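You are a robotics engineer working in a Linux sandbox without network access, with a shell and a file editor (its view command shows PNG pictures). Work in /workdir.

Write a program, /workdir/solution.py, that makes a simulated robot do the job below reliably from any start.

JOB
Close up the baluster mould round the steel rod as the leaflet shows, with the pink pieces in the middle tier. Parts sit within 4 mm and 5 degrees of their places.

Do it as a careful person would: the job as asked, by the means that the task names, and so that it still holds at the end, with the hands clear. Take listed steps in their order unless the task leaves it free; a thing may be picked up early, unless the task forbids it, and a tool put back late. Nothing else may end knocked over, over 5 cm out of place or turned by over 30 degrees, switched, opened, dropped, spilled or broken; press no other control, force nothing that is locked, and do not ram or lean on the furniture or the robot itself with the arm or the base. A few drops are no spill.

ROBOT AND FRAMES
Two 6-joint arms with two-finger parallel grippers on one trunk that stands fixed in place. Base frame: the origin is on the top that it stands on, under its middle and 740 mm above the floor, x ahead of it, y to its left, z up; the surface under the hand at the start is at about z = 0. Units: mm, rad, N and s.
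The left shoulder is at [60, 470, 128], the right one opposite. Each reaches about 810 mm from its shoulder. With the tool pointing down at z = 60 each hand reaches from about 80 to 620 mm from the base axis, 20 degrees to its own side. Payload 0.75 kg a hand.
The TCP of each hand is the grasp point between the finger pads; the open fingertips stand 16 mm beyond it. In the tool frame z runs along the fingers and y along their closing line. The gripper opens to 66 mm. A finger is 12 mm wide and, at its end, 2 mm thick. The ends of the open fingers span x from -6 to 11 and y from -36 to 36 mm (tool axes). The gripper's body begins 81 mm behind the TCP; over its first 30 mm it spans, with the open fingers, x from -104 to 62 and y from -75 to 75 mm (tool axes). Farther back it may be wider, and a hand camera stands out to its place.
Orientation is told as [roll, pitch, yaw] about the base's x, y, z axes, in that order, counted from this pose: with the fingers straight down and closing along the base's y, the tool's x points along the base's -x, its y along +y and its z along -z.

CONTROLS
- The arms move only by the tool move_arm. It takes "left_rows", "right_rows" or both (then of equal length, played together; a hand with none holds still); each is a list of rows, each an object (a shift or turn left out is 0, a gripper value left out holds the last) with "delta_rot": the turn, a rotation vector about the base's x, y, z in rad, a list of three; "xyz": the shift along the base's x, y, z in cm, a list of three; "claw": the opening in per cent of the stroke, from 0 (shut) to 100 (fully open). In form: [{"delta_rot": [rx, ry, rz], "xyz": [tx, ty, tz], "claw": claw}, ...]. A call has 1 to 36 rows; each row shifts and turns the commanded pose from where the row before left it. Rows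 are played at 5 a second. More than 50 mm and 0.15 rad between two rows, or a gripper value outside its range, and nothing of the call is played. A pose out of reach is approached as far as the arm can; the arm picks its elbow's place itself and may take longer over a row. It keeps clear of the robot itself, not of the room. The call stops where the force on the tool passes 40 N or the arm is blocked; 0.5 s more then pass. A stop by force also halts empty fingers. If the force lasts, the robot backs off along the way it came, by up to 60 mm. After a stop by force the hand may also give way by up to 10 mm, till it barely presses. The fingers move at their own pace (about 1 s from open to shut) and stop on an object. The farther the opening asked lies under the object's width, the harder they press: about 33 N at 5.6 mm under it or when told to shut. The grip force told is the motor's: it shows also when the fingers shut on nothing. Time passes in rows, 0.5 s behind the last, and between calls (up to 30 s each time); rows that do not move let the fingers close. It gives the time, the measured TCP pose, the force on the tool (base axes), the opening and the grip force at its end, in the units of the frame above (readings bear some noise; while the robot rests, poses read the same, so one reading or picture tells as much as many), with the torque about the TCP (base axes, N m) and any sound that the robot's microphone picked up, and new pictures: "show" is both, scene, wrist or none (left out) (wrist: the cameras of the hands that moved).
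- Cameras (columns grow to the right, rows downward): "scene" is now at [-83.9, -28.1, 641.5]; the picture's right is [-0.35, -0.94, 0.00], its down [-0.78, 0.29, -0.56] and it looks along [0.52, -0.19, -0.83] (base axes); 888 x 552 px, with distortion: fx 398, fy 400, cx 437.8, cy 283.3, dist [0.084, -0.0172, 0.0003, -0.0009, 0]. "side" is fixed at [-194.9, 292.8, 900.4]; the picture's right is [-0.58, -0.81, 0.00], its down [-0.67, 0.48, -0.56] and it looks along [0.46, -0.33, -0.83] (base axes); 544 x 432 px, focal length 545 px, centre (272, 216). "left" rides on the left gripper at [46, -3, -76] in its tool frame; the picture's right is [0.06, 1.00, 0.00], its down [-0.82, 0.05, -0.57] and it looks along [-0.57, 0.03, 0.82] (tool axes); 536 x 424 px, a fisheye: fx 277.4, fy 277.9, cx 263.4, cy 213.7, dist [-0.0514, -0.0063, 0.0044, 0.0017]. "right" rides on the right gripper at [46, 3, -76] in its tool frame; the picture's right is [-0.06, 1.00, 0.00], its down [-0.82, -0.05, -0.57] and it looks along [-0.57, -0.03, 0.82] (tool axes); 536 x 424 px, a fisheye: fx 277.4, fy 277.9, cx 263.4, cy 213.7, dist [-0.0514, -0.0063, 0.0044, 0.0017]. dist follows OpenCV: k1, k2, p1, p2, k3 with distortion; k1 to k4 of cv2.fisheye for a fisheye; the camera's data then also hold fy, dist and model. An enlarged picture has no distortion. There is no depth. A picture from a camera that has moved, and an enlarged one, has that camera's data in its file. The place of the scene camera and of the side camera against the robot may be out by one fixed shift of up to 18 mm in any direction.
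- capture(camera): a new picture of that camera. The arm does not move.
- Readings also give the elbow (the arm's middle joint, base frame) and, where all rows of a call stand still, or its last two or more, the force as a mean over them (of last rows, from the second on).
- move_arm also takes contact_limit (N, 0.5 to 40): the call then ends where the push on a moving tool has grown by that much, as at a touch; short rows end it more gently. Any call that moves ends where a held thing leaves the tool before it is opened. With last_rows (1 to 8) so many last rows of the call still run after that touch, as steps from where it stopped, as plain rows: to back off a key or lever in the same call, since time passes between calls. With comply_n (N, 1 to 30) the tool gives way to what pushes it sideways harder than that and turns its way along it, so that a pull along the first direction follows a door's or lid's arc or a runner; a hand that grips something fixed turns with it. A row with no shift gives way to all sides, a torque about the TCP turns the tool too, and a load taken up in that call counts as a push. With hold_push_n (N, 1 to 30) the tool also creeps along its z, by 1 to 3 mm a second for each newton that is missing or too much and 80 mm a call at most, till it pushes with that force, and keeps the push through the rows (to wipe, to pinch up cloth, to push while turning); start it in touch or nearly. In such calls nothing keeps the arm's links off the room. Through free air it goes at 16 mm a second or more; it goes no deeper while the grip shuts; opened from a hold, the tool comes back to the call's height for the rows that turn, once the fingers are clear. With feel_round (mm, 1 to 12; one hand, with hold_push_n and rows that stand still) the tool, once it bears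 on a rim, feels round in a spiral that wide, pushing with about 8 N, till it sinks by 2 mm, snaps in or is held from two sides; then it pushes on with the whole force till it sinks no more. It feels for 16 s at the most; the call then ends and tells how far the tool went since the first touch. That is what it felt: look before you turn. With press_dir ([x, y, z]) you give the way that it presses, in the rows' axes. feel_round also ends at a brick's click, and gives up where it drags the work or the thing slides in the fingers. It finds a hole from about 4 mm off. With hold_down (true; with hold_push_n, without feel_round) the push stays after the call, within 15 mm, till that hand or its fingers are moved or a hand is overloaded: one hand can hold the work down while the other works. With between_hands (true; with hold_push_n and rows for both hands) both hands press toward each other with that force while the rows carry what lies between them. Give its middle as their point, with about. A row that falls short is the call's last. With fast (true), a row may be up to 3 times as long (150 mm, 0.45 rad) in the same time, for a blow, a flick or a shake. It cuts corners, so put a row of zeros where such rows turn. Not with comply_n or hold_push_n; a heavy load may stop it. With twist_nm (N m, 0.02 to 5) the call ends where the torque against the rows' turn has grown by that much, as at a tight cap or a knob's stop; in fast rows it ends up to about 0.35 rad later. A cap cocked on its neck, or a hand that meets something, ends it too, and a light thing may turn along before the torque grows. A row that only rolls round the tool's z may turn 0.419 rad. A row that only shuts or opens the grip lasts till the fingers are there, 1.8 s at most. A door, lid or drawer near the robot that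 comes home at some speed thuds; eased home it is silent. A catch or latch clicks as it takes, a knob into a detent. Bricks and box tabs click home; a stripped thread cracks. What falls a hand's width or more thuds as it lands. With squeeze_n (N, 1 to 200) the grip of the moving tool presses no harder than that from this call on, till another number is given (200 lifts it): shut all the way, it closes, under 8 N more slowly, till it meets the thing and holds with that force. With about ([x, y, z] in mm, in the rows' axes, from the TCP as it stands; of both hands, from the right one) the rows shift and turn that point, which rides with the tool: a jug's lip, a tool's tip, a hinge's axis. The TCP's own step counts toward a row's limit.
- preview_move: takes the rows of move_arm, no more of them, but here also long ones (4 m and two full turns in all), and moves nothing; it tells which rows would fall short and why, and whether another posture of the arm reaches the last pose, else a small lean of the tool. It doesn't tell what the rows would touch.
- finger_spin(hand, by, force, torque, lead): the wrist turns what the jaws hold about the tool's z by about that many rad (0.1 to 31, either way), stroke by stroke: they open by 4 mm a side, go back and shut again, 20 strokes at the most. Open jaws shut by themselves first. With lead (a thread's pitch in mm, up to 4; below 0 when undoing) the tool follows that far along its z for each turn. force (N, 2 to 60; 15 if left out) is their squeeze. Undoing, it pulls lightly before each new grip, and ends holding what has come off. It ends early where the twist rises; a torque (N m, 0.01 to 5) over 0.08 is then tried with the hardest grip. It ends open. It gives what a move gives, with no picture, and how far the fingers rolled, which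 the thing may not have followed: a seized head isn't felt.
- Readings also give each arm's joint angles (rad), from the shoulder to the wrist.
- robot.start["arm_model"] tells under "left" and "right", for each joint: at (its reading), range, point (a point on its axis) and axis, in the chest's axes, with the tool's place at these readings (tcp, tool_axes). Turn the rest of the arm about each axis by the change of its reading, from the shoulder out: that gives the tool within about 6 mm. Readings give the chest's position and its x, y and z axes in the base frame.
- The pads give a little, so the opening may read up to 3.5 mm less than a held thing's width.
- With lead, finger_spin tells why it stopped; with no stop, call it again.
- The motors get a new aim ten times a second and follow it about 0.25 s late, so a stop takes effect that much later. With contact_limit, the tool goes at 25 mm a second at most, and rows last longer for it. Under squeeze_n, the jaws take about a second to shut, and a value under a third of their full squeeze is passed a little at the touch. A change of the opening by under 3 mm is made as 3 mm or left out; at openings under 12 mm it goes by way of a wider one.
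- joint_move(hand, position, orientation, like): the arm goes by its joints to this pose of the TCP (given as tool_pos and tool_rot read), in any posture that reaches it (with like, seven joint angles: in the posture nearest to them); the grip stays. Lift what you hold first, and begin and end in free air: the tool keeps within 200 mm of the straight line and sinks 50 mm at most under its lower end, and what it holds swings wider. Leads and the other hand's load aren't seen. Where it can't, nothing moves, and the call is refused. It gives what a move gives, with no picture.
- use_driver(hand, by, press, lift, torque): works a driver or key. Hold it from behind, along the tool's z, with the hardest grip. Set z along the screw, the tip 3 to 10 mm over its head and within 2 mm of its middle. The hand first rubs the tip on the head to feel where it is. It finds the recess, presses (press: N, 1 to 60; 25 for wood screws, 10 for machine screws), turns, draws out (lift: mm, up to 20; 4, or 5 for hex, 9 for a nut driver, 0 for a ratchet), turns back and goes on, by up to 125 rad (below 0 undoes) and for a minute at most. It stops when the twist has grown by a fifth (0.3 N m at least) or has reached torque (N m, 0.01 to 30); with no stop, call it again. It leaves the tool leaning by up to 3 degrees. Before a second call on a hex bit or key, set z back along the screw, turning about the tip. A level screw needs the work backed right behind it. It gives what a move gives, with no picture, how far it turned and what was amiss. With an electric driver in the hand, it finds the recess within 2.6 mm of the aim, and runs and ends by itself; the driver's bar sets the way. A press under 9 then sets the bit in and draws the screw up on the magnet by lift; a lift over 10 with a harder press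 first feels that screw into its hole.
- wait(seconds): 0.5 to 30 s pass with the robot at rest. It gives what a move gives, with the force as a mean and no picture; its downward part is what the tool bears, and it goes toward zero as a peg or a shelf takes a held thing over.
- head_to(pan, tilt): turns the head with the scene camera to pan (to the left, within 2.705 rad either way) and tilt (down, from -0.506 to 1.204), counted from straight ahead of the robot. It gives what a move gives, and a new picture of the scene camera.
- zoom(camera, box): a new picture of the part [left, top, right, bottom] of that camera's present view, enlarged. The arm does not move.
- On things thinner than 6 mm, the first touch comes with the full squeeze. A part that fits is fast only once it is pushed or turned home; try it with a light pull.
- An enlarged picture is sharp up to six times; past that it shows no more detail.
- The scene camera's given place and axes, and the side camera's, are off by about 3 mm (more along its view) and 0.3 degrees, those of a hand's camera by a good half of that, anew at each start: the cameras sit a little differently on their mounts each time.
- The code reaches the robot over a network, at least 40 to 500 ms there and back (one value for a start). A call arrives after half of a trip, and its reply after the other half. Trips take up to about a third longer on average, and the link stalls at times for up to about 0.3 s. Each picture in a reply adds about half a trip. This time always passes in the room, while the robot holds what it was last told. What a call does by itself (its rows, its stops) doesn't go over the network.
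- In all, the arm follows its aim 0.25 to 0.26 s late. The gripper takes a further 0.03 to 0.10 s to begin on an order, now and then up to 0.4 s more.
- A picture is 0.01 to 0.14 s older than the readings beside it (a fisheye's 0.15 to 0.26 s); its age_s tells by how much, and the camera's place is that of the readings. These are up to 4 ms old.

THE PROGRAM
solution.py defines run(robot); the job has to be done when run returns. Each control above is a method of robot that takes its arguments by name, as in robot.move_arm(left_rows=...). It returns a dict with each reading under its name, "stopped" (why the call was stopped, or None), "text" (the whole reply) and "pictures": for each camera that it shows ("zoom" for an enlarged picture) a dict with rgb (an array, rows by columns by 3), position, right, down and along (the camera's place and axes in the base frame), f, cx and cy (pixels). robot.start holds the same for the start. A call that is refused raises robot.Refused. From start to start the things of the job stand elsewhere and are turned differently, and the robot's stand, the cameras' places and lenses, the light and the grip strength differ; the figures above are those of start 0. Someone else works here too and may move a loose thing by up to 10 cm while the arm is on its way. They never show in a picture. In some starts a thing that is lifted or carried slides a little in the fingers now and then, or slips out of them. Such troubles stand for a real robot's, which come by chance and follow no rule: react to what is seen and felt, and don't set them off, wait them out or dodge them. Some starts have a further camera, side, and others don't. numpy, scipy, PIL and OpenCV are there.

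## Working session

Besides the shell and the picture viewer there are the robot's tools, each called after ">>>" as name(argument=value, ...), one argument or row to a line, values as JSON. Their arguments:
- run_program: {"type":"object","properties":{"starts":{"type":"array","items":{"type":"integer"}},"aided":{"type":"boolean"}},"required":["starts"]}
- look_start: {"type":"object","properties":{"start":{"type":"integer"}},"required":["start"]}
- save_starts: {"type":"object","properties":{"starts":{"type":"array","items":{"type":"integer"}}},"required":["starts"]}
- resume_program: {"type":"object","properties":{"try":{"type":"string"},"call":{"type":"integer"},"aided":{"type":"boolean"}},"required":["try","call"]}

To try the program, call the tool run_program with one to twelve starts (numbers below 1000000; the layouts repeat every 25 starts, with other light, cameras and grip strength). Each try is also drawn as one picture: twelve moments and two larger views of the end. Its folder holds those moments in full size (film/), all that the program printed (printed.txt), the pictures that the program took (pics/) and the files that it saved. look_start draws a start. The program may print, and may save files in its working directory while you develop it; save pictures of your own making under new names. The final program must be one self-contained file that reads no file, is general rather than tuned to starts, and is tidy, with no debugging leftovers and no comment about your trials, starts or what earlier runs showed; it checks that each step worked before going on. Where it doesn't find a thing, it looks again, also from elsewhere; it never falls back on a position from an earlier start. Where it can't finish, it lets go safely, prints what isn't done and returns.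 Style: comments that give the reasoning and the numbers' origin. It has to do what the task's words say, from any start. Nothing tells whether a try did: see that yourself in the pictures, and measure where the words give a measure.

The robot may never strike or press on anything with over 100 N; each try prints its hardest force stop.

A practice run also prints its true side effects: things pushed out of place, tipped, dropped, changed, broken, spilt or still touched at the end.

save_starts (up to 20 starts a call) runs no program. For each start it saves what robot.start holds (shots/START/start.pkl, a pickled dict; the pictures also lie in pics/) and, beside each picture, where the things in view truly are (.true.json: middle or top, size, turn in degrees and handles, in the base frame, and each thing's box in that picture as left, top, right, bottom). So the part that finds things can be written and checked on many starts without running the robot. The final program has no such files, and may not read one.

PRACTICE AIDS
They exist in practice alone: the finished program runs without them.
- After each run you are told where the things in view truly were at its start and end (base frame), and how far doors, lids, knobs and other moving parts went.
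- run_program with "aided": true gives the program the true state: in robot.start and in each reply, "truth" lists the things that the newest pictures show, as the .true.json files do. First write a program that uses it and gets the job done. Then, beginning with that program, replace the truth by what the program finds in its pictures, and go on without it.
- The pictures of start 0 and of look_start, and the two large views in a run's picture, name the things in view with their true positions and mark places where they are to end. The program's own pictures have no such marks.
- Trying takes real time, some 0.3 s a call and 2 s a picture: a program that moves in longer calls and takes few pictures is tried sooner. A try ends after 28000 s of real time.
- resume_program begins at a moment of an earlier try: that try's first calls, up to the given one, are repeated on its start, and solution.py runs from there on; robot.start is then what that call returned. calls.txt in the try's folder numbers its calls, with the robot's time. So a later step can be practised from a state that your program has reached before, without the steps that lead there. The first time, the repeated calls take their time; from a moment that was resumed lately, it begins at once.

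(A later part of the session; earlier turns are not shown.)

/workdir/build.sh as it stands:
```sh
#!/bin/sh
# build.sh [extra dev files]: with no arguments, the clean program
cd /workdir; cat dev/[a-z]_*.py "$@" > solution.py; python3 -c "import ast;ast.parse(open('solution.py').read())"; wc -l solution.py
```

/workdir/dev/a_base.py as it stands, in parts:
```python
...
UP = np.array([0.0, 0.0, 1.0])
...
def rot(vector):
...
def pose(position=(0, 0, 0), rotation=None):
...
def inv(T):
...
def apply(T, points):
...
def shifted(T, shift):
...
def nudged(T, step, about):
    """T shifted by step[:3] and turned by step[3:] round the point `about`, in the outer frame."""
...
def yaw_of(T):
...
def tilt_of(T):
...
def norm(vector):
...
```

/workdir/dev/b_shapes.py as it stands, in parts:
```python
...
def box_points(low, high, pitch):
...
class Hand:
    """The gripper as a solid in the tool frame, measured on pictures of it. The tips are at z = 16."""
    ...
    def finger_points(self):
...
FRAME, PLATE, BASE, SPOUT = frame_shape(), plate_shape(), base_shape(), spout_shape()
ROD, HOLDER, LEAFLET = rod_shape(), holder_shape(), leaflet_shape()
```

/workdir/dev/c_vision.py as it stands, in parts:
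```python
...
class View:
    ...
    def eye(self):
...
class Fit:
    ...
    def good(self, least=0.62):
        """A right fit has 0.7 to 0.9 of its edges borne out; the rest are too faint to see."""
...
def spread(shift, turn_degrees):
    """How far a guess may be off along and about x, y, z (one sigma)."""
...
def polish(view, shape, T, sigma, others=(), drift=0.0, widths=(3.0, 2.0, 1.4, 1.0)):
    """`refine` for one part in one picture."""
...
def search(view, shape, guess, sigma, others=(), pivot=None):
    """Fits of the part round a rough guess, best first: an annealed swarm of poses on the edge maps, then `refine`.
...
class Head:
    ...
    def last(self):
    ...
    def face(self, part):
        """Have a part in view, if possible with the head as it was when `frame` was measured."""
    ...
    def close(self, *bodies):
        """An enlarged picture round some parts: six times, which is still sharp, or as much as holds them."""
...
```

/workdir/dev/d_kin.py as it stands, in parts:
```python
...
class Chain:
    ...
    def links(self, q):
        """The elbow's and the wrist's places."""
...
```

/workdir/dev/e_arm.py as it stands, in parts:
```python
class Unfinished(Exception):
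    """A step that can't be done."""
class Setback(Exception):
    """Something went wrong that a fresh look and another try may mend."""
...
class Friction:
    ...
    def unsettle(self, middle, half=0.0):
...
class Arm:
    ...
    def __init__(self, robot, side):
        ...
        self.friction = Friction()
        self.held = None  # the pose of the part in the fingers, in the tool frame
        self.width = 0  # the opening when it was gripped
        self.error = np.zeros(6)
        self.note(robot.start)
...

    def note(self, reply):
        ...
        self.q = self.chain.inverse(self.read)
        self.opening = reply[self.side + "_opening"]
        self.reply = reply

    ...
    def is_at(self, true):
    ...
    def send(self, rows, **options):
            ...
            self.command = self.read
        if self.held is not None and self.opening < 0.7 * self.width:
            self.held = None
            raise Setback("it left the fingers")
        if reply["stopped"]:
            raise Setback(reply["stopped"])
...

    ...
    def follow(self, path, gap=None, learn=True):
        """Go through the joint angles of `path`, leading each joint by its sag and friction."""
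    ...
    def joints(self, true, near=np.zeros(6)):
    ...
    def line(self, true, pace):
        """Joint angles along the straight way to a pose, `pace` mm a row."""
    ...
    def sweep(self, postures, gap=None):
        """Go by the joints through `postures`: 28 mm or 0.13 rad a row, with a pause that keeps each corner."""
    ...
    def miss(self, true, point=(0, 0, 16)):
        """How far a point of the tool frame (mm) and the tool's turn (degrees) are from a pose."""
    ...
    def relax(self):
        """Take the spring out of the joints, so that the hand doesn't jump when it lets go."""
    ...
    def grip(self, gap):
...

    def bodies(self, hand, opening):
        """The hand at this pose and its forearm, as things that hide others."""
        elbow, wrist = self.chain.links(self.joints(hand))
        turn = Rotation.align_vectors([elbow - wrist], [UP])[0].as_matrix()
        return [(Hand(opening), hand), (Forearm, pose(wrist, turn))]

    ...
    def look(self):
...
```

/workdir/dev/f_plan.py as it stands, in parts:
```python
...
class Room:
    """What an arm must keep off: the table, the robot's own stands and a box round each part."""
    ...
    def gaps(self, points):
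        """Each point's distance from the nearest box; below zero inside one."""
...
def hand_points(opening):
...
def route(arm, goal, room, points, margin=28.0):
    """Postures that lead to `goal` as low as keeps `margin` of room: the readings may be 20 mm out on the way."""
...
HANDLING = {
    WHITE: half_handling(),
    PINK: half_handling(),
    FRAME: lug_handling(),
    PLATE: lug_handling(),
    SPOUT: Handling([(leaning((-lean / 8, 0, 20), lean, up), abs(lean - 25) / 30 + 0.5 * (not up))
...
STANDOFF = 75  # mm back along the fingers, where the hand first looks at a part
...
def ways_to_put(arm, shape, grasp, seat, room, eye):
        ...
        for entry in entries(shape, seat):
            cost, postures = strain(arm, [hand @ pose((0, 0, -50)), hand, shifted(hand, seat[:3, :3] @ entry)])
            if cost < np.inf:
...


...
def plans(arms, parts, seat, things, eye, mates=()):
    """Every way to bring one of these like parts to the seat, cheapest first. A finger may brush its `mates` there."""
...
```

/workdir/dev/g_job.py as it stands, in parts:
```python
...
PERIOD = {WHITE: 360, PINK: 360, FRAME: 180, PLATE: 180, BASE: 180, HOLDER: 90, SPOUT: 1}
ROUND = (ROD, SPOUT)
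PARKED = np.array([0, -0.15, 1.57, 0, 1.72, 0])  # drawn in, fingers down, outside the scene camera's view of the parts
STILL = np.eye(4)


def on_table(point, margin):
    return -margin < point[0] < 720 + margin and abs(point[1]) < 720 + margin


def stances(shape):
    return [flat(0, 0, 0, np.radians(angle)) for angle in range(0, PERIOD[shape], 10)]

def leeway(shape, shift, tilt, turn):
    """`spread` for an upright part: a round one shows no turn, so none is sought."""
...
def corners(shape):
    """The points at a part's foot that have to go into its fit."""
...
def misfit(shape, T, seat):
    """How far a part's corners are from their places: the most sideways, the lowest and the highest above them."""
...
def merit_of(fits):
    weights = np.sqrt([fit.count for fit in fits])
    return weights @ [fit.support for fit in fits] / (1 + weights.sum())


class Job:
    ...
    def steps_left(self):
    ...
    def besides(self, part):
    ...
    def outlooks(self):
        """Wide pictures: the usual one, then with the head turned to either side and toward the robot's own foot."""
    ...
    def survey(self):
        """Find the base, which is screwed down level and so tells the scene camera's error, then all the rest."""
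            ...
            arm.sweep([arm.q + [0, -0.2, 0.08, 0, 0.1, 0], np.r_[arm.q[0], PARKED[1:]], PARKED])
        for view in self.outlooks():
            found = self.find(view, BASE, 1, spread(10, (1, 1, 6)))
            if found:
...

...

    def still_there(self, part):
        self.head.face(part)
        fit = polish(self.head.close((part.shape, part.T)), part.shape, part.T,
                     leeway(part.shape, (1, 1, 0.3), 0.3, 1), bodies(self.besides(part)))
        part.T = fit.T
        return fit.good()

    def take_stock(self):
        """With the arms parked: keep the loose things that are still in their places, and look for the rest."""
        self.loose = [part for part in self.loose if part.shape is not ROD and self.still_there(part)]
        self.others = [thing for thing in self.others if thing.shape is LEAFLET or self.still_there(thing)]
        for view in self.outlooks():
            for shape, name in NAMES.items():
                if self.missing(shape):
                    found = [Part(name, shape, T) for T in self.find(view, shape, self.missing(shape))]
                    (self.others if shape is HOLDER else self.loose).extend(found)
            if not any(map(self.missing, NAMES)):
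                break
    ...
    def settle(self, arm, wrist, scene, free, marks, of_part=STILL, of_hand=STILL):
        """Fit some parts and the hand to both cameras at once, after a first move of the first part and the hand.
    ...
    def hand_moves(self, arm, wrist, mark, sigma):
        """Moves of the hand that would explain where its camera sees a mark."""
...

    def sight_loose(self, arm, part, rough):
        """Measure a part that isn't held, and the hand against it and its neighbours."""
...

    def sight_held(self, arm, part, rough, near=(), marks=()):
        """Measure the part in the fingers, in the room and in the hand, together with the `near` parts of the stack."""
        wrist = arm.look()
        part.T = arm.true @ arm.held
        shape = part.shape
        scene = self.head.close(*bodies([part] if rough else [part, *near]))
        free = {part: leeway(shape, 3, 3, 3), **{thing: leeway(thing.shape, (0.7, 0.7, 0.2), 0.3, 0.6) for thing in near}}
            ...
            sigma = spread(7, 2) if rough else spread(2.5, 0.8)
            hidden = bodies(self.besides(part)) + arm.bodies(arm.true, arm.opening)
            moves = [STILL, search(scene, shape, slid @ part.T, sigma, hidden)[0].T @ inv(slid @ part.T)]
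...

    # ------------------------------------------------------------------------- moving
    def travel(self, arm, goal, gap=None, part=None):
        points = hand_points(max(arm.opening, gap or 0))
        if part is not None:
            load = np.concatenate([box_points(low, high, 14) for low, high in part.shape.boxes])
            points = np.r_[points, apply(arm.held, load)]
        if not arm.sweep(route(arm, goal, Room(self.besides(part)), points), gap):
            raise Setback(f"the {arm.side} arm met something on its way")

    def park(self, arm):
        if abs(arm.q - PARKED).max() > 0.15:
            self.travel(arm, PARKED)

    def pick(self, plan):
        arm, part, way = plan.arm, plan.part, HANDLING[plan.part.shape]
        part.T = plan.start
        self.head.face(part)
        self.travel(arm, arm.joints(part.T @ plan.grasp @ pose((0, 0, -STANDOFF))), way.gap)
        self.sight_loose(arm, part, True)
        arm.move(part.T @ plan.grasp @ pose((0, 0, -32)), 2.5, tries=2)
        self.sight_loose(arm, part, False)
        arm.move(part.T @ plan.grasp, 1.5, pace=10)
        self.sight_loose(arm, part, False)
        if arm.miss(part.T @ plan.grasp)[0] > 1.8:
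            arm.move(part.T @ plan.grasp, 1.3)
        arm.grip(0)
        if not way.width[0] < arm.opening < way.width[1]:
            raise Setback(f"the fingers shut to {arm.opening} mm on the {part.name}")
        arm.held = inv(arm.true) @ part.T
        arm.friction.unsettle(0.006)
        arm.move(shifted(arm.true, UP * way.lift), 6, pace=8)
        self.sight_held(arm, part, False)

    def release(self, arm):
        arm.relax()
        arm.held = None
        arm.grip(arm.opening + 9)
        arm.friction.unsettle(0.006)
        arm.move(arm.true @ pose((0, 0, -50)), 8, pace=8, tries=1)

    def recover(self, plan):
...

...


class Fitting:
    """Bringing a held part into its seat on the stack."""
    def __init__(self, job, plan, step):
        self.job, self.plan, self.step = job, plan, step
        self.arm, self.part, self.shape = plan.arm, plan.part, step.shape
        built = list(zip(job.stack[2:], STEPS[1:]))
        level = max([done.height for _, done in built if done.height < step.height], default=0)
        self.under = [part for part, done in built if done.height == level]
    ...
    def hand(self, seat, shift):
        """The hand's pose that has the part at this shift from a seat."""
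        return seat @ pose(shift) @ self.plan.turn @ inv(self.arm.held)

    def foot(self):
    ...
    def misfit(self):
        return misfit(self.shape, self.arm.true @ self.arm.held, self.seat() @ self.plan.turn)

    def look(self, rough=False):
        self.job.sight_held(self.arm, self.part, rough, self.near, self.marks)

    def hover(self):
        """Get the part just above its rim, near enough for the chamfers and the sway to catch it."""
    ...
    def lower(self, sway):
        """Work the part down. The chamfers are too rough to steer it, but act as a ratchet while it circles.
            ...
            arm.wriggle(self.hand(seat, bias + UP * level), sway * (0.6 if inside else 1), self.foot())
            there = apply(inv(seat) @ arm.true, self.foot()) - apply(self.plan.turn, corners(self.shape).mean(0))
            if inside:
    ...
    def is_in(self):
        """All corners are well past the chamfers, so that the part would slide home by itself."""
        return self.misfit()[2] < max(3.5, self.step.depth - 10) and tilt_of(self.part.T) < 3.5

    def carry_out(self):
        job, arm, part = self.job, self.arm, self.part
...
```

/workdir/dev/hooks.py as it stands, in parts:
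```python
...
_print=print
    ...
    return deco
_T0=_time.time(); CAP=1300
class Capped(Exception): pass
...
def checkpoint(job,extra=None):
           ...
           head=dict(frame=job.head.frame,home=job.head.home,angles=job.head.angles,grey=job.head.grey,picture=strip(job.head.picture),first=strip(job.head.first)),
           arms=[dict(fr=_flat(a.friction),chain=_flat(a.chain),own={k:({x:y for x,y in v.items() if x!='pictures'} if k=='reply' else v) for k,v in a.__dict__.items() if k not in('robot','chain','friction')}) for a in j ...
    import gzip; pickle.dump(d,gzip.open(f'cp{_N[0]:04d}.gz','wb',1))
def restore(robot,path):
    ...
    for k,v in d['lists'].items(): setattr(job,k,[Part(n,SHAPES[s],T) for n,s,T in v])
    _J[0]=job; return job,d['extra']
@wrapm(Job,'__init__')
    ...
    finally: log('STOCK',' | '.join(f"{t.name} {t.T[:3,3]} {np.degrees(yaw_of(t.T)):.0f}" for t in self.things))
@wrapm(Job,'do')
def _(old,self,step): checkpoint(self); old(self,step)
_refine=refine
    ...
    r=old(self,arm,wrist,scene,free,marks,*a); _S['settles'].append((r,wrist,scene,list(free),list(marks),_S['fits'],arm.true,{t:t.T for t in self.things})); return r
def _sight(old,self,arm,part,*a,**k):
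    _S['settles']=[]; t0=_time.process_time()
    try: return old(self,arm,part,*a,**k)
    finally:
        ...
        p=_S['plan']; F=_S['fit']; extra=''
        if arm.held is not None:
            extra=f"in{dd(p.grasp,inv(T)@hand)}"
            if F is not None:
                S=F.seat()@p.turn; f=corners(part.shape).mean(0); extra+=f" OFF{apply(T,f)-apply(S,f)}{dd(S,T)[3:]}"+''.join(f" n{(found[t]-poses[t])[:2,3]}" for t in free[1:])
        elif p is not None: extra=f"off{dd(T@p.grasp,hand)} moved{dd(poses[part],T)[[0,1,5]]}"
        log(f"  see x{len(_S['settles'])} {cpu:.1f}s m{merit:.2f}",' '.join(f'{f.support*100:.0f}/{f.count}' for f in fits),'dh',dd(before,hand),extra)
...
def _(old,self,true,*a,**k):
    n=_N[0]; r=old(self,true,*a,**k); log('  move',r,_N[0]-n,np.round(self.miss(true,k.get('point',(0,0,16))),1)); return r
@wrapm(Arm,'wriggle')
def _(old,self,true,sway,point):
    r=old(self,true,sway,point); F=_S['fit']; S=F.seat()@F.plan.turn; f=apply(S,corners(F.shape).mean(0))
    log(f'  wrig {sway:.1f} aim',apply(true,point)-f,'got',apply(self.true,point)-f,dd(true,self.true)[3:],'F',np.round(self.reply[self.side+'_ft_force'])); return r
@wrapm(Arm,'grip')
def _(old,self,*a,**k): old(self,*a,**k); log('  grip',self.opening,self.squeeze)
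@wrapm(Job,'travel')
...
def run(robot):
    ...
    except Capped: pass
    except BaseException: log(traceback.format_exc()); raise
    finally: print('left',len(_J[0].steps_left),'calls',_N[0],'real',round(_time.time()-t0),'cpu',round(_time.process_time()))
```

```bash
cd /workdir && python3 - <<'E'
def sub(path,old,new,count=1):
    s=open(path).read(); assert s.count(old)>=1,(path,old[:50]); open(path,'w').write(s.replace(old,new,count))
sub('dev/f_plan.py',"shifted(hand, seat[:3, :3] @ entry)","shifted(hand, rot(UP * yaw_of(seat)) @ entry)")
p='dev/e_arm.py'
sub(p,'''        self.held = None  # the pose of the part in the fingers, in the tool frame
        self.width = 0  # the opening when it was gripped
''','''        self.load = None  # the part in the fingers
        self.held, self.width = np.eye(4), 0  # its pose in the tool frame, and the opening when it was gripped
''')
sub(p,'''        if self.held is not None and self.opening < 0.7 * self.width:
            self.held = None
            raise Setback("it left the fingers")
''','''        if self.load:
            self.load.T = self.true @ self.held
            if self.opening < 0.7 * self.width:
                self.load = None
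                raise Setback("it left the fingers")
''')
sub(p,'''    def bodies(self, hand, opening):''','''    def bodies(self, hand=None, opening=None):''')
sub(p,'''        elbow, wrist = self.chain.links(self.joints(hand))
''','''        if hand is None:
            hand, opening = self.true, self.opening
        elbow, wrist = self.chain.links(self.joints(hand))
''')
p='dev/g_job.py'
s=open(p).read()
s=s.replace('''STILL = np.eye(4)
''','''STILL = np.eye(4)
# A tier's second half goes in tipped back on the rear edge of its foot, which leaves room for a finger between it
# and its mate. At 12 degrees its shoulder just meets the rim. Let go, it rocks forward into its place.
TIPPED = nudged(STILL, np.array([0, -0.8, 0, -np.radians(12), 0, 0]), np.array([0, 38.4, 0]))


def poise(step):
    return TIPPED if step.turn else STILL
''')
a=s.index('    def still_there'); b=s.index('        for view in self.outlooks():\n            for shape, name')
s=s[:a]+'''    def still_there(self, part):
        """Whether an enlarged picture bears out a part's pose, or shows too little of it to tell."""
        if any(part is arm.load for arm in self.arms):
            return True
        self.head.face(part)
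        hidden = bodies(self.besides(part)) + [body for arm in self.arms for body in arm.bodies()]
        fit = polish(self.head.close((part.shape, part.T)), part.shape, part.T,
                     leeway(part.shape, (1, 1, 0.3), 0.3, 1), hidden)
        return fit.good(0.55) or fit.count < 60

    def take_stock(self):
        """With the arms parked: keep the things that are still in their places, and look for the rest."""
        self.others = [thing for thing in self.others if thing.shape is LEAFLET or self.still_there(thing)]
        self.loose = list(filter(self.still_there, self.loose))
        while len(self.stack) > 1 and not self.still_there(self.stack[-1]):
            self.stack.pop()
'''+s[b:]
a=s.index('    def sight_loose'); b=s.index('    def sight_held')
s=s[:a]+'''    def sight_loose(self, arm, part, rough, play=None, marks=None):
        """Measure a part that isn't held, and the hand against it and its neighbours."""
        wrist, scene = arm.look(), self.head.close((part.shape, part.T))
        if marks is None:
            marks = [thing for thing in self.besides(part) if thing.shape not in (ROD, LEAFLET)]
            marks = sorted(marks, key=lambda thing: norm(thing.middle - part.middle))[:2]
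        if play is None:
            play = leeway(ROD, 0.5, 0.7, 0) if part.shape is ROD else leeway(part.shape, (1, 1, 0.3), 0.1, 1)
        free = {part: play}
        best = self.settle(arm, wrist, scene, free, marks)
        if rough or best[1] < 0.75:
            hidden = bodies(self.besides(part)) + arm.bodies()
            moved = search(scene, part.shape, part.T, 3 * play, hidden)[0].T @ inv(part.T)
            moves = [STILL]
            for mark in [part] * (part.shape is not ROD) + marks[:1]:
                moves += self.hand_moves(arm, wrist, mark, spread(9, 2.5) if rough else spread(4, 1.2))[:2]
            for move in moves:
                best = max(best, self.settle(arm, wrist, scene, free, marks, moved, move),
                           self.settle(arm, wrist, scene, free, marks, STILL, move), key=first)
        _, merit, found, hand = best
        if merit < (0.4 if part.shape is ROD else 0.58):
            raise Setback(f"the {part.name} isn't where it should be")
        part.T = found[part]
        arm.is_at(hand)

'''+s[b:]
s=s.replace('''    def sight_held(self, arm, part, rough, near=(), marks=()):''','''    def sight_held(self, arm, rough, near=(), marks=()):''')
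s=s.replace('''        wrist = arm.look()
        part.T = arm.true @ arm.held
        shape = part.shape
''','''        wrist, part, shape = arm.look(), arm.load, arm.load.shape
''')
s=s.replace("arm.bodies(arm.true, arm.opening)","arm.bodies()")
a=s.index('    # ------------------------------------------------------------------------- moving')
s=s[:a]+'''    # ------------------------------------------------------------------------- moving
    def travel(self, arm, goal, gap=None):
        points = hand_points(max(arm.opening, gap or 0))
        if arm.load:
            load = np.concatenate([box_points(low, high, 14) for low, high in arm.load.shape.boxes])
            points = np.r_[points, apply(arm.held, load)]
        arm.sweep(route(arm, goal, Room(self.besides(arm.load)), points), gap)

    def park(self, arm):
        if abs(arm.q - PARKED).max() > 0.15:
            self.travel(arm, PARKED)

    def pick(self, plan):
        arm, part, way = plan.arm, plan.part, HANDLING[plan.part.shape]
        part.T = plan.start
        self.head.face(part)
        self.travel(arm, arm.joints(part.T @ plan.grasp @ pose((0, 0, -STANDOFF))), way.gap)
        self.sight_loose(arm, part, True)
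        arm.move(part.T @ plan.grasp @ pose((0, 0, -32)), 2.5, tries=2)
        self.sight_loose(arm, part, False)
        arm.move(part.T @ plan.grasp, 1.5, pace=10)
        self.sight_loose(arm, part, False)
        if arm.miss(part.T @ plan.grasp)[0] > 1.8:
            arm.move(part.T @ plan.grasp, 1.3)
        arm.grip(0)
        if not way.width[0] < arm.opening < way.width[1]:
            shut = arm.opening
            arm.grip(way.gap)
            raise Setback(f"the fingers shut to {shut} mm on the {part.name}")
        arm.load, arm.held, arm.width = part, inv(arm.true) @ part.T, arm.opening
        arm.friction.unsettle(0.004)
        arm.move(shifted(arm.true, UP * way.lift), 6, pace=8)
        self.sight_held(arm, False)

    def release(self, arm, wider=9):
        arm.relax()
        arm.load = None
        arm.grip(arm.opening + wider)
        arm.friction.unsettle(0.004)
        arm.move(arm.true @ pose((0, 0, -50)), 8, pace=6, tries=1)

    def put_back(self, plan):
        """Set the held part down where it was taken from."""
        arm = plan.arm
        self.travel(arm, arm.joints(shifted(plan.start, UP * 40) @ inv(arm.held)))
        self.sight_held(arm, True)
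        arm.move(shifted(plan.start, UP * 6) @ inv(arm.held), 2)
        arm.follow(arm.line(shifted(plan.start, -2 * UP) @ inv(arm.held), 3), learn=False)
        self.release(arm)

    def regroup(self):
        """Get both hands out of the way, with whatever they hold, and see how things stand."""
        for arm in self.arms:
            fingers = apply(arm.true, Hand(arm.opening).finger_points())
            if not arm.load and Room(self.things).gaps(fingers).min() < 15:
                arm.move(arm.true @ pose((0, 0, -45)), 8, pace=8, tries=1)
            self.park(arm)
        self.take_stock()

    def choose(self, step):
        parts = [part for part in self.loose if part.shape is step.shape]
        if not parts:
            raise Setback("it isn't found")
        options = plans(self.arms, parts, self.seat(step) @ poise(step), self.things, self.head.last.eye,
                        self.stack[-1:] if step.turn else ())
        if not options:
            raise Setback("no arm can take it")
        return options[0]

    def build(self):
        """Step by step. After a setback the same grip gets a second try; then the part is taken anew."""
        plan, failures, shaken = None, 0, False
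        while self.steps_left:
            try:
                if shaken or not all(map(self.still_there, self.loose)):
                    self.regroup()
                    shaken = False
                step = self.steps_left[0]
                if plan and plan.arm.load and (failures % 2 == 0 or plan.part.shape is not step.shape):
                    self.put_back(plan)
                if not (plan and plan.arm.load):
                    plan = self.choose(step)
                    for arm in self.arms:
                        if arm is not plan.arm:
                            self.park(arm)
                    self.pick(plan)
                Fitting(self, plan, step).carry_out()
                failures = 0
            except Setback as why:
                print(f"{self.steps_left[0].name}: {why}")
                failures, shaken = failures + 1, True
                if failures == 7:
                    raise Unfinished(why)


'''+s[s.index('class Fitting:'):]
s=s.replace('''        self.arm, self.part, self.shape = plan.arm, plan.part, step.shape
''','''        self.arm, self.part, self.shape = plan.arm, plan.part, step.shape
        self.turn = poise(step) @ plan.turn
''')
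s=s.replace("seat @ pose(shift) @ self.plan.turn @ inv","seat @ pose(shift) @ self.turn @ inv")
s=s.replace("self.arm.true @ self.arm.held, self.seat() @ self.plan.turn)","self.arm.true @ self.arm.held, self.seat() @ self.turn)")
s=s.replace("sight_held(self.arm, self.part, rough","sight_held(self.arm, rough")
s=s.replace("apply(self.plan.turn, corners","apply(self.turn, corners")
s=s.replace("and tilt_of(self.part.T) < 3.5","and tilt_of(inv(self.seat() @ self.turn) @ self.part.T) < 3.5")
a=s.index('    def carry_out')
s=s[:a]+'''    def is_home(self):
        """Look at the part once it is let go."""
        seat = self.seat() @ self.plan.turn
        self.part.T = seat
        self.job.sight_loose(self.arm, self.part, False, leeway(self.shape, 1.3, 2, 1.2), (self.near + self.marks)[:3])
        sideways, _, high = misfit(self.shape, self.part.T, seat)
        return sideways < 3.5 and high < 2.5 and tilt_of(self.part.T) < 3.5

    def carry_out(self):
        job, arm, part = self.job, self.arm, self.part
        job.head.face(job.stack[0])
        job.travel(arm, arm.joints(self.hand(self.seat(), self.plan.entry)))
        self.look(rough=True)
        if arm.miss(self.hand(self.seat(), self.plan.entry), self.foot())[0] > (4 if part.shape in OVER_ROD else 12):
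            arm.move(self.hand(self.seat(), self.plan.entry), 3, point=self.foot(), tries=2)
        for attempt in range(8):
            if attempt % 2 == 0:
                self.hover()
            self.lower(HANDLING[self.shape].sway * (1 + 0.15 * attempt))
            self.look()
            if self.is_in():
                break
        else:
            self.hover()
            arm.move(self.hand(self.seat(), self.plan.entry), 8, pace=10, tries=1)
            raise Setback("it doesn't go into its seat")
        job.release(arm, 5 if self.step.turn else 9)
        if not self.is_home():
            raise Setback("it doesn't lie in its seat")
        job.loose.remove(part)
        job.stack.append(part)


def run(robot):
    job = Job(robot)
    try:
        job.survey()
        job.build()
    except Unfinished as why:
        print("not done:", why)
    for arm in job.arms:
        job.park(arm)
'''
s=s.replace("ROUND = (ROD, SPOUT)\n","ROUND = (ROD, SPOUT)\nOVER_ROD = (FRAME, PLATE, SPOUT)\n")
s=s.replace('''    return weights @ [fit.support for fit in fits] / (1 + weights.sum())''','''    return weights @ [fit.support for fit in fits] / max(1 + weights.sum(), 12)''')
open(p,'w').write(s)

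p='dev/hooks.py'
s=open(p).read()
s=s.replace('''@wrapm(Job,'do')
def _(old,self,step): checkpoint(self); old(self,step)''','''@wrapm(Job,'choose')
def _(old,self,step): checkpoint(self); return old(self,step)
@wrapm(Job,'still_there')
def _(old,self,part):
    _S['fits']=None; r=old(self,part); f=_S['fits']
    if f and (not r or f[0].support<0.68): log('  there?',part.name,r,f'{f[0].support:.2f}/{f[0].count}')
    return r''')
s=s.replace('''def _sight(old,self,arm,part,*a,**k):
    _S['settles']=[]; t0=_time.process_time()
    try: return old(self,arm,part,*a,**k)''','''def _sight(old,self,arm,*a,**k):
    _S['settles']=[]; t0=_time.process_time(); part=a[0] if isinstance(a[0],Part) else arm.load
    try: return old(self,arm,*a,**k)''')
s=s.replace("if arm.held is not None:","if arm.load:").replace("S=F.seat()@p.turn;","S=F.seat()@F.turn;").replace("S=F.seat()@F.plan.turn;","S=F.seat()@F.turn;")
s=s.replace("        elif p is not None:","        elif F is not None: S=F.seat()@p.turn; f=corners(part.shape).mean(0); extra=f'REST{apply(T,f)-apply(S,f)}{dd(S,T)[3:]}'\n        elif p is not None:")
s=s.replace("log('  move',r,","log('  move',").replace("self.opening,self.squeeze","self.opening")
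s=s.replace("own={k:({x:y for x,y in v.items() if x!='pictures'} if k=='reply' else v) for k,v in a.__dict__.items() if k not in('robot','chain','friction')})","load=job.loose.index(a.load) if a.load else None,own={k:({x:y for x,y in v.items() if x!='pictures'} if k=='reply' else v) for k,v in a.__dict__.items() if k not in('robot','chain','friction','load')})")
s=s.replace("    _J[0]=job; return job","    for a,x in zip(job.arms,d['arms']): a.load=None if x['load'] is None else job.loose[x['load']]\n    _J[0]=job; return job")
s=s.replace("except BaseException: log(traceback.format_exc()); raise","except Exception as e: log(traceback.format_exc()); _print('CRASH',repr(e)[:200])")
s=s.replace("CAP=1300","CAP=3000")
open(p,'w').write(s)
p='dev/t_plan.txt'
sub(p,"P=plans(arms,c,seat,things,np.array([-84,-28,641.]))","P=plans(arms,c,seat@poise(st),things,np.array([-84,-28,641.]),[p] if st.turn else ())")
E
./build.sh dev/hooks.py; (python3 dev/t_plan.txt 0 1 2 3 4 5 6 > /tmp/a.txt & python3 dev/t_plan.txt 7 8 9 10 11 12 > /tmp/b.txt; wait); cat /tmp/a.txt /tmp/b.txt
```

```text
1704 solution.py
0 3 l50d:1.7 l28u:0.9 l28d:1.7 r24u:0.9 r44d:2.8 l28d:2.1 r0d:2.1 l28u:1.1 l28d:1.9 r16d:1.5 r20u:1.6
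1 3 l50d:1.7 r28u:0.7 l28u:1.1 r24u:1.1 l28u:1.3 l28d:1.6 r16d:1.3 l28u:1.2 l28u:1.1 r24u:0.7 r20u:1.7
2 3 l50d:1.7 l28u:1.0 l28u:1.1 r24u:0.9 l28u:1.2 r28u:0.8 r24u:1.1 l28u:1.1 l28u:1.1 r24u:0.7 r20u:1.7
3 3 l50d:1.6 l28u:1.0 l28u:1.2 r24u:0.9 l20d:2.6 l28u:1.1 r8d:1.7 l28u:1.2 l28u:1.1 r24u:0.7 r20u:1.7
4 3 l50d:1.5 l28u:0.8 l28u:1.0 r24u:1.0 l28u:1.0 l28u:0.8 r24u:1.1 l28u:0.9 l28u:0.9 r24u:0.7 r30u:2.4
5 3 l50d:1.5 l28u:0.8 l28u:1.0 r24u:0.8 l4d:3.5 l28u:0.8 r24u:1.0 l28u:0.9 l28u:0.9 r24u:0.8 r20u:2.4
6 3 l50d:1.6 r28u:0.8 l36u:2.2 r24u:1.1 l28u:1.2 l28u:0.9 r16u:1.1 l28u:1.1 l28u:1.1 r24d:1.6 r20u:1.7
7 3 l50d:1.5 l28u:1.0 l28u:1.1 r16u:1.2 r36u:1.5 l28u:1.0 r8d:1.7 l28u:1.4 l28u:1.1 r16d:1.5 r20u:1.6
8 3 l40d:1.3 l28u:0.8 l28u:1.0 r16u:1.2 l28u:1.0 l28u:0.6 r24u:1.2 l28u:0.8 l28u:0.9 r16u:0.8 r30u:2.6
9 3 l50d:1.7 r28u:0.8 l28u:1.1 r24u:1.1 r28u:1.5 l28u:1.0 r24u:1.6 l28u:1.1 l28u:1.1 r24u:0.7 r20u:1.7
10 3 l50d:1.5 l28u:0.9 l28d:1.7 r16u:1.1 l20u:1.5 l28u:1.6 l24u:1.2 l28u:1.3 l28u:1.6 r24u:0.7 r20u:1.8
11 3 l50d:1.5 l28u:0.8 l28u:0.9 r24u:1.1 l12d:2.7 l28u:0.8 l24d:1.1 l28u:0.9 l28u:0.9 r24u:0.7 r20u:2.3
12 3 l40d:1.4 l28u:0.8 l28u:1.0 r24u:1.0 l28d:2.7 l28u:1.5 r24u:1.1 l12u:1.6 l28u:0.9 r24u:0.7 r30u:2.6
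```

>>> run_program(
  starts=[4,1,10,8],
)

```text
start 4: the program ran to its end; ended at 881 s after 475 calls; force stops 0; side effects: none; picture: runs/011_start4/film.png
truly, at the start (base frame, mm): steel rod middle [482.0, 307.0, 101.0], turned -88.0 degrees; white mould piece middle [157.0, 144.0, 25.0], turned -93.0 degrees; white mould piece middle [413.0, 364.0, 25.0], turned 89.0 degrees; blue frame middle [275.0, -183.0, 8.0], turned -15.0 degrees; pink mould piece middle [234.0, 323.0, 25.0], turned -101.0 degrees; pink mould piece middle [467.0, 159.0, 25.0], turned 101.0 degrees; blue frame middle [249.0, -396.0, 8.0], turned -161.0 degrees; white mould piece middle [289.0, 187.0, 25.0], turned -78.0 degrees; white mould piece middle [322.0, 360.0, 25.0], turned 79.0 degrees; green top plate middle [466.0, -203.0, 10.0], turned -93.0 degrees; pouring spout middle [473.0, -2.0, 19.0], turned -168.0 degrees; rod holder middle [482.0, 307.0, 18.0], turned -88.0 degrees; drying plaster roundel middle [680.0, 550.0, 13.0], turned -90.0 degrees; leaflet middle [646.0, 63.0, 133.0], turned -93.0 degrees
truly, at the end (base frame, mm): steel rod middle [322.0, -2.0, 105.0], turned -89.0 degrees; white mould piece middle [344.0, -1.0, 155.0], turned -89.0 degrees; white mould piece middle [298.0, 0.0, 55.0], turned 90.0 degrees; blue frame middle [320.0, 0.0, 80.0], turned -90.0 degrees; pink mould piece middle [343.0, 0.0, 105.0], turned -90.0 degrees; pink mould piece middle [299.0, -1.0, 105.0], turned 90.0 degrees; blue frame middle [321.0, 0.0, 130.0], turned 91.0 degrees; white mould piece middle [342.0, 1.0, 55.0], turned -90.0 degrees; white mould piece middle [300.0, -1.0, 155.0], turned 91.0 degrees; green top plate middle [321.0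, -1.0, 182.0], turned -89.0 degrees; pouring spout middle [321.0, -1.0, 201.0], turned -169.0 degrees; rod holder middle [481.0, 307.0, 18.0], turned -88.0 degrees
left 0 calls 475 real 1498 cpu 85

start 1: the program ran to its end; ended at 767 s after 474 calls; force stops 0; side effects: none; picture: runs/011_start1/film.png
truly, at the start (base frame, mm): steel rod middle [531.0, 145.0, 101.0], turned -71.0 degrees; white mould piece middle [168.0, 84.0, 25.0], turned -98.0 degrees; white mould piece middle [422.0, 208.0, 25.0], turned 91.0 degrees; blue frame middle [96.0, -181.0, 8.0], turned 99.0 degrees; pink mould piece middle [255.0, 258.0, 25.0], turned -73.0 degrees; pink mould piece middle [372.0, 75.0, 25.0], turned 127.0 degrees; blue frame middle [320.0, -508.0, 8.0], turned 53.0 degrees; white mould piece middle [245.0, 80.0, 25.0], turned -87.0 degrees; white mould piece middle [341.0, 251.0, 25.0], turned 94.0 degrees; green top plate middle [469.0, -285.0, 10.0], turned -94.0 degrees; pouring spout middle [554.0, -529.0, 19.0], turned -34.0 degrees; rod holder middle [531.0, 145.0, 18.0], turned -71.0 degrees; leaflet middle [647.0, -154.0, 133.0], turned -88.0 degrees
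truly, at the end (base frame, mm): steel rod middle [320.0, -100.0, 105.0], turned -87.0 degrees; white mould piece middle [341.0, -100.0, 155.0], turned -89.0 degrees; white mould piece middle [299.0, -100.0, 55.0], turned 90.0 degrees; blue frame middle [320.0, -100.0, 130.0], turned 91.0 degrees; pink mould piece middle [343.0, -100.0, 105.0], turned -89.0 degrees; pink mould piece middle [299.0, -101.0, 105.0], turned 91.0 degrees; blue frame middle [321.0, -100.0, 80.0], turned -89.0 degrees; white mould piece middle [343.0, -99.0, 55.0], turned -90.0 degrees; white mould piece middle [297.0, -101.0, 155.0], turned 91.0 degrees; green top plate middle [320.0, -101.0, 182.0], turned -89.0 degrees; pouring spout middle [320.0, -102.0, 201.0], turned 54.0 degrees
lower frame: the frame isn't where it should be
left 0 calls 474 real 1275 cpu 98

start 10: the program ran to its end; ended at 821 s after 472 calls; force stops 0; side effects: none; picture: runs/011_start10/film.png
truly, at the start (base frame, mm): steel rod middle [439.0, 188.0, 101.0], turned -91.0 degrees; white mould piece middle [133.0, 75.0, 25.0], turned -88.0 degrees; white mould piece middle [359.0, 273.0, 25.0], turned 98.0 degrees; blue frame middle [86.0, -218.0, 8.0], turned 79.0 degrees; pink mould piece middle [150.0, 246.0, 25.0], turned -106.0 degrees; pink mould piece middle [421.0, 67.0, 25.0], turned 71.0 degrees; blue frame middle [546.0, -417.0, 8.0], turned -66.0 degrees; white mould piece middle [239.0, 145.0, 25.0], turned -99.0 degrees; white mould piece middle [260.0, 313.0, 25.0], turned 87.0 degrees; green top plate middle [384.0, -251.0, 10.0], turned -85.0 degrees; pouring spout middle [347.0, -506.0, 19.0], turned -47.0 degrees; rod holder middle [439.0, 188.0, 18.0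], turned -91.0 degrees; leaflet middle [600.0, -54.0, 133.0], turned -88.0 degrees
truly, at the end (base frame, mm): steel rod middle [272.0, -53.0, 105.0], turned -90.0 degrees; white mould piece middle [293.0, -51.0, 155.0], turned -89.0 degrees; white mould piece middle [249.0, -51.0, 55.0], turned 90.0 degrees; blue frame middle [271.0, -51.0, 80.0], turned 91.0 degrees; pink mould piece middle [293.0, -50.0, 105.0], turned -89.0 degrees; pink mould piece middle [249.0, -50.0, 105.0], turned 91.0 degrees; blue frame middle [271.0, -51.0, 130.0], turned -89.0 degrees; white mould piece middle [293.0, -51.0, 55.0], turned -90.0 degrees; white mould piece middle [249.0, -51.0, 155.0], turned 91.0 degrees; green top plate middle [270.0, -51.0, 182.0], turned -89.0 degrees; pouring spout middle [269.0, -51.0, 201.0], turned -48.0 degrees; rod holder middle [438.0, 188.0, 18.0], turned -91.0 degrees; drying plaster roundel middle [630.0, 500.0, 13.0], turned -90.0 degrees
near half of tier 1: the white half isn't where it should be
left 0 calls 472 real 1395 cpu 109

start 8: the program ran to its end; ended at 751 s after 449 calls; force stops 0; side effects: none; picture: runs/011_start8/film.png
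truly, at the start (base frame, mm): steel rod middle [471.0, 232.0, 101.0], turned -84.0 degrees; white mould piece middle [204.0, 191.0, 25.0], turned -113.0 degrees; white mould piece middle [408.0, 412.0, 25.0], turned 84.0 degrees; blue frame middle [134.0, -58.0, 8.0], turned -85.0 degrees; pink mould piece middle [230.0, 382.0, 25.0], turned -93.0 degrees; pink mould piece middle [442.0, 122.0, 25.0], turned 111.0 degrees; blue frame middle [196.0, -329.0, 8.0], turned 49.0 degrees; white mould piece middle [306.0, 241.0, 25.0], turned -82.0 degrees; white mould piece middle [315.0, 426.0, 25.0], turned 79.0 degrees; green top plate middle [492.0, -169.0, 10.0], turned -101.0 degrees; pouring spout middle [454.0, -388.0, 19.0], turned -28.0 degrees; rod holder middle [471.0, 232.0, 18.0], turned -84.0 degrees; leaflet middle [656.0, 157.0, 133.0], turned -91.0 degrees
truly, at the end (base frame, mm): steel rod middle [320.0, 50.0, 105.0], turned -119.0 degrees; white mould piece middle [342.0, 50.0, 155.0], turned -88.0 degrees; white mould piece middle [299.0, 50.0, 55.0], turned 91.0 degrees; blue frame middle [320.0, 50.0, 80.0], turned -89.0 degrees; pink mould piece middle [343.0, 50.0, 105.0], turned -89.0 degrees; pink mould piece middle [299.0, 49.0, 105.0], turned 91.0 degrees; blue frame middle [320.0, 50.0, 130.0], turned -88.0 degrees; white mould piece middle [342.0, 50.0, 55.0], turned -89.0 degrees; white mould piece middle [298.0, 48.0, 155.0], turned 92.0 degrees; green top plate middle [320.0, 49.0, 182.0], turned -88.0 degrees; pouring spout middle [320.0, 49.0, 201.0], turned -87.0 degrees; rod holder middle [469.0, 233.0, 18.0], turned -84.0 degrees
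top plate: the top plate isn't where it should be
left 0 calls 449 real 1269 cpu 88
```

```bash
cd /workdir && cp -r dev dev_011 && for s in 4 1 10 8; do echo == $s; grep "PLACED\|PRINT\|there?\|SOUND" runs/011_start$s/log.txt | cut -c1-130; done
```

```text
== 4
[60 t86] PLACED rod [-0.1  0.2 -1.1] [ 1.3  0.6 -0. ]
[102 t158] PLACED far half of tier 1 [-0.1  0.3 -0.2] [ 0.  -0.  -0.3]
[106 t158]   there? pink half True 0.61/62
[145 t231] PLACED near half of tier 1 [ 0.8 -0.2 -0.5] [-0.  -0.3  0.9]
[190 t311] PLACED lower frame [ 1.2  0.8 -0. ] [-0.   0.   0.3]
[231 t386] PLACED far half of tier 2 [-0.2 -1.1 -0.2] [-0.1  0.  -0.4]
[234 t386]   there? pink half True 0.60/102
[268 t451] PLACED near half of tier 2 [ 0.3 -1.  -0.4] [ 0.1 -0.3  0.5]
[305 t529] PLACED upper frame [ 1.  -0.1 -0.1] [-0.1 -0.   0.3]
[359 t648] PLACED far half of tier 3 [ 0.7 -0.5 -0.4] [-0.1  0.   0.2]
[394 t714] PLACED near half of tier 3 [ 1.  -1.4 -0.9] [-0.4 -0.1  0.5]
[435 t798] PLACED top plate [ 2.4 -1.1 -0.6] [-0.2 -0.2  0.7]
[436 t798]   there? spout True 0.00/0
[474 t874] PLACED spout [ 1.6 -0.5 -0. ] [-0.  -0.1 -0. ]
[475 t881] PRINT left 0 calls 475 real 1498 cpu 85
== 1
[29 t14]   there? rod True 0.66/185
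[61 t83] PLACED rod [-0.4 -0.2 -0.8] [-1.6  1.8  0. ]
[101 t148] PLACED far half of tier 1 [ 0.4  0.4 -0.2] [-0.1  0.   0.1]
[142 t211] PLACED near half of tier 1 [ 1.1 -0.3 -0.4] [-0.1 -0.1 -0.3]
[145 t211]   there? pink half True 0.66/113
[157 t236] PRINT lower frame: the frame isn't where it should be
[164 t244]   there? frame False 0.05/543
[209 t319] PLACED lower frame [ 1.6 -0.5 -0.1] [ 0.  -0.   0.6]
[254 t390] PLACED far half of tier 2 [0.9 1.2 0.4] [ 0.1 -0.  -1.3]
[290 t445] PLACED near half of tier 2 [ 2.1 -0.  -0.1] [0.1 0.  0.8]
[331 t512] PLACED upper frame [ 0.8  0.1 -0.2] [-0.1 -0.   0.4]
[369 t579] PLACED far half of tier 3 [ 0.7 -0.7 -0.3] [0.1 0.  0.3]
[400 t630] PLACED near half of tier 3 [ 1.2 -0.8 -0.6] [ 0.  -0.1  1.3]
[437 t699] PLACED top plate [-0.1  0.3 -1.2] [-0.2 -0.2  0.9]
[473 t761] PLACED spout [ 0.9 -2.2 -0.5] [ 0.1 -0.2  0. ]
[474 t767] PRINT left 0 calls 474 real 1275 cpu 98
== 10
[27 t13]   there? rod True 0.59/185
[61 t91] PLACED rod [-0.4  0.4  0.3] [ 1.8  0.9 -0.1]
[108 t164] PLACED far half of tier 1 [ 0.5 -0.6  0.3] [0.1 0.  0.1]
[123 t179] PRINT near half of tier 1: the white half isn't where it should be
[127 t187]   there? white half False 0.01/454
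[168 t254] PLACED near half of tier 1 [ 0.5 -0.3  0.1] [ 0.1 -0.   0.4]
[211 t325] PLACED lower frame [ 1.  -1.2  0.3] [0.2 0.1 0.2]
[250 t391] PLACED far half of tier 2 [ 1.6 -0.7 -0.1] [ 0.  -0.   0.4]
[253 t391]   there? pink half True 0.43/31
[292 t460] PLACED near half of tier 2 [ 1.6 -1.8 -0.2] [-0.1  0.   1. ]
[331 t539] PLACED upper frame [-0.  -1.  -0.1] [ 0.2 -0.   0.6]
[369 t614] PLACED far half of tier 3 [-0.6  0.7  0.2] [-0.1  0.   0.9]
[404 t683] PLACED near half of tier 3 [ 1.1 -0.3 -0.6] [-0.2  0.1  1.4]
[439 t752] PLACED top plate [ 0.6 -0.7 -0.2] [-0.1 -0.1  0.9]
[471 t814] PLACED spout [-0.2 -0.7  0.2] [ 0.  -0.1  0. ]
[472 t821] PRINT left 0 calls 472 real 1395 cpu 109
== 8
[66 t94] PLACED rod [0.2 0.  0.6] [ 0.1 -0.5 -0. ]
[108 t160] PLACED far half of tier 1 [ 1.  -0.5 -0.1] [ 0.2 -0.   0.2]
[148 t219] PLACED near half of tier 1 [0.4 0.2 0.1] [ 0.3 -0.1  0.6]
[188 t286] PLACED lower frame [ 0.4  0.2 -0.1] [ 0.2 -0.   0.4]
[226 t350] PLACED far half of tier 2 [ 0.9 -0.3  0. ] [ 0.1 -0.1  0.7]
[266 t413] PLACED near half of tier 2 [ 0.8 -0.8 -0.7] [-0.  -0.   1.7]
[303 t480] PLACED upper frame [ 0.5  0.5 -0.3] [ 0.  -0.   1.1]
[339 t544] PLACED far half of tier 3 [-0.1  0.2 -0.2] [0.1 0.  0.5]
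[373 t604] PLACED near half of tier 3 [ 1.3 -0.8 -0.7] [ 0.1 -0.1  2.5]
[379 t621] PRINT top plate: the top plate isn't where it should be
[382 t628]   there? top plate False 0.06/354
[416 t685] PLACED top plate [ 0.3 -0.4 -0.3] [ 0.4 -0.1  1.6]
[448 t744] PLACED spout [ 0.2 -1.3  0.2] [ 0.  -0.1  0. ]
[449 t751] PRINT left 0 calls 449 real 1269 cpu 88
```

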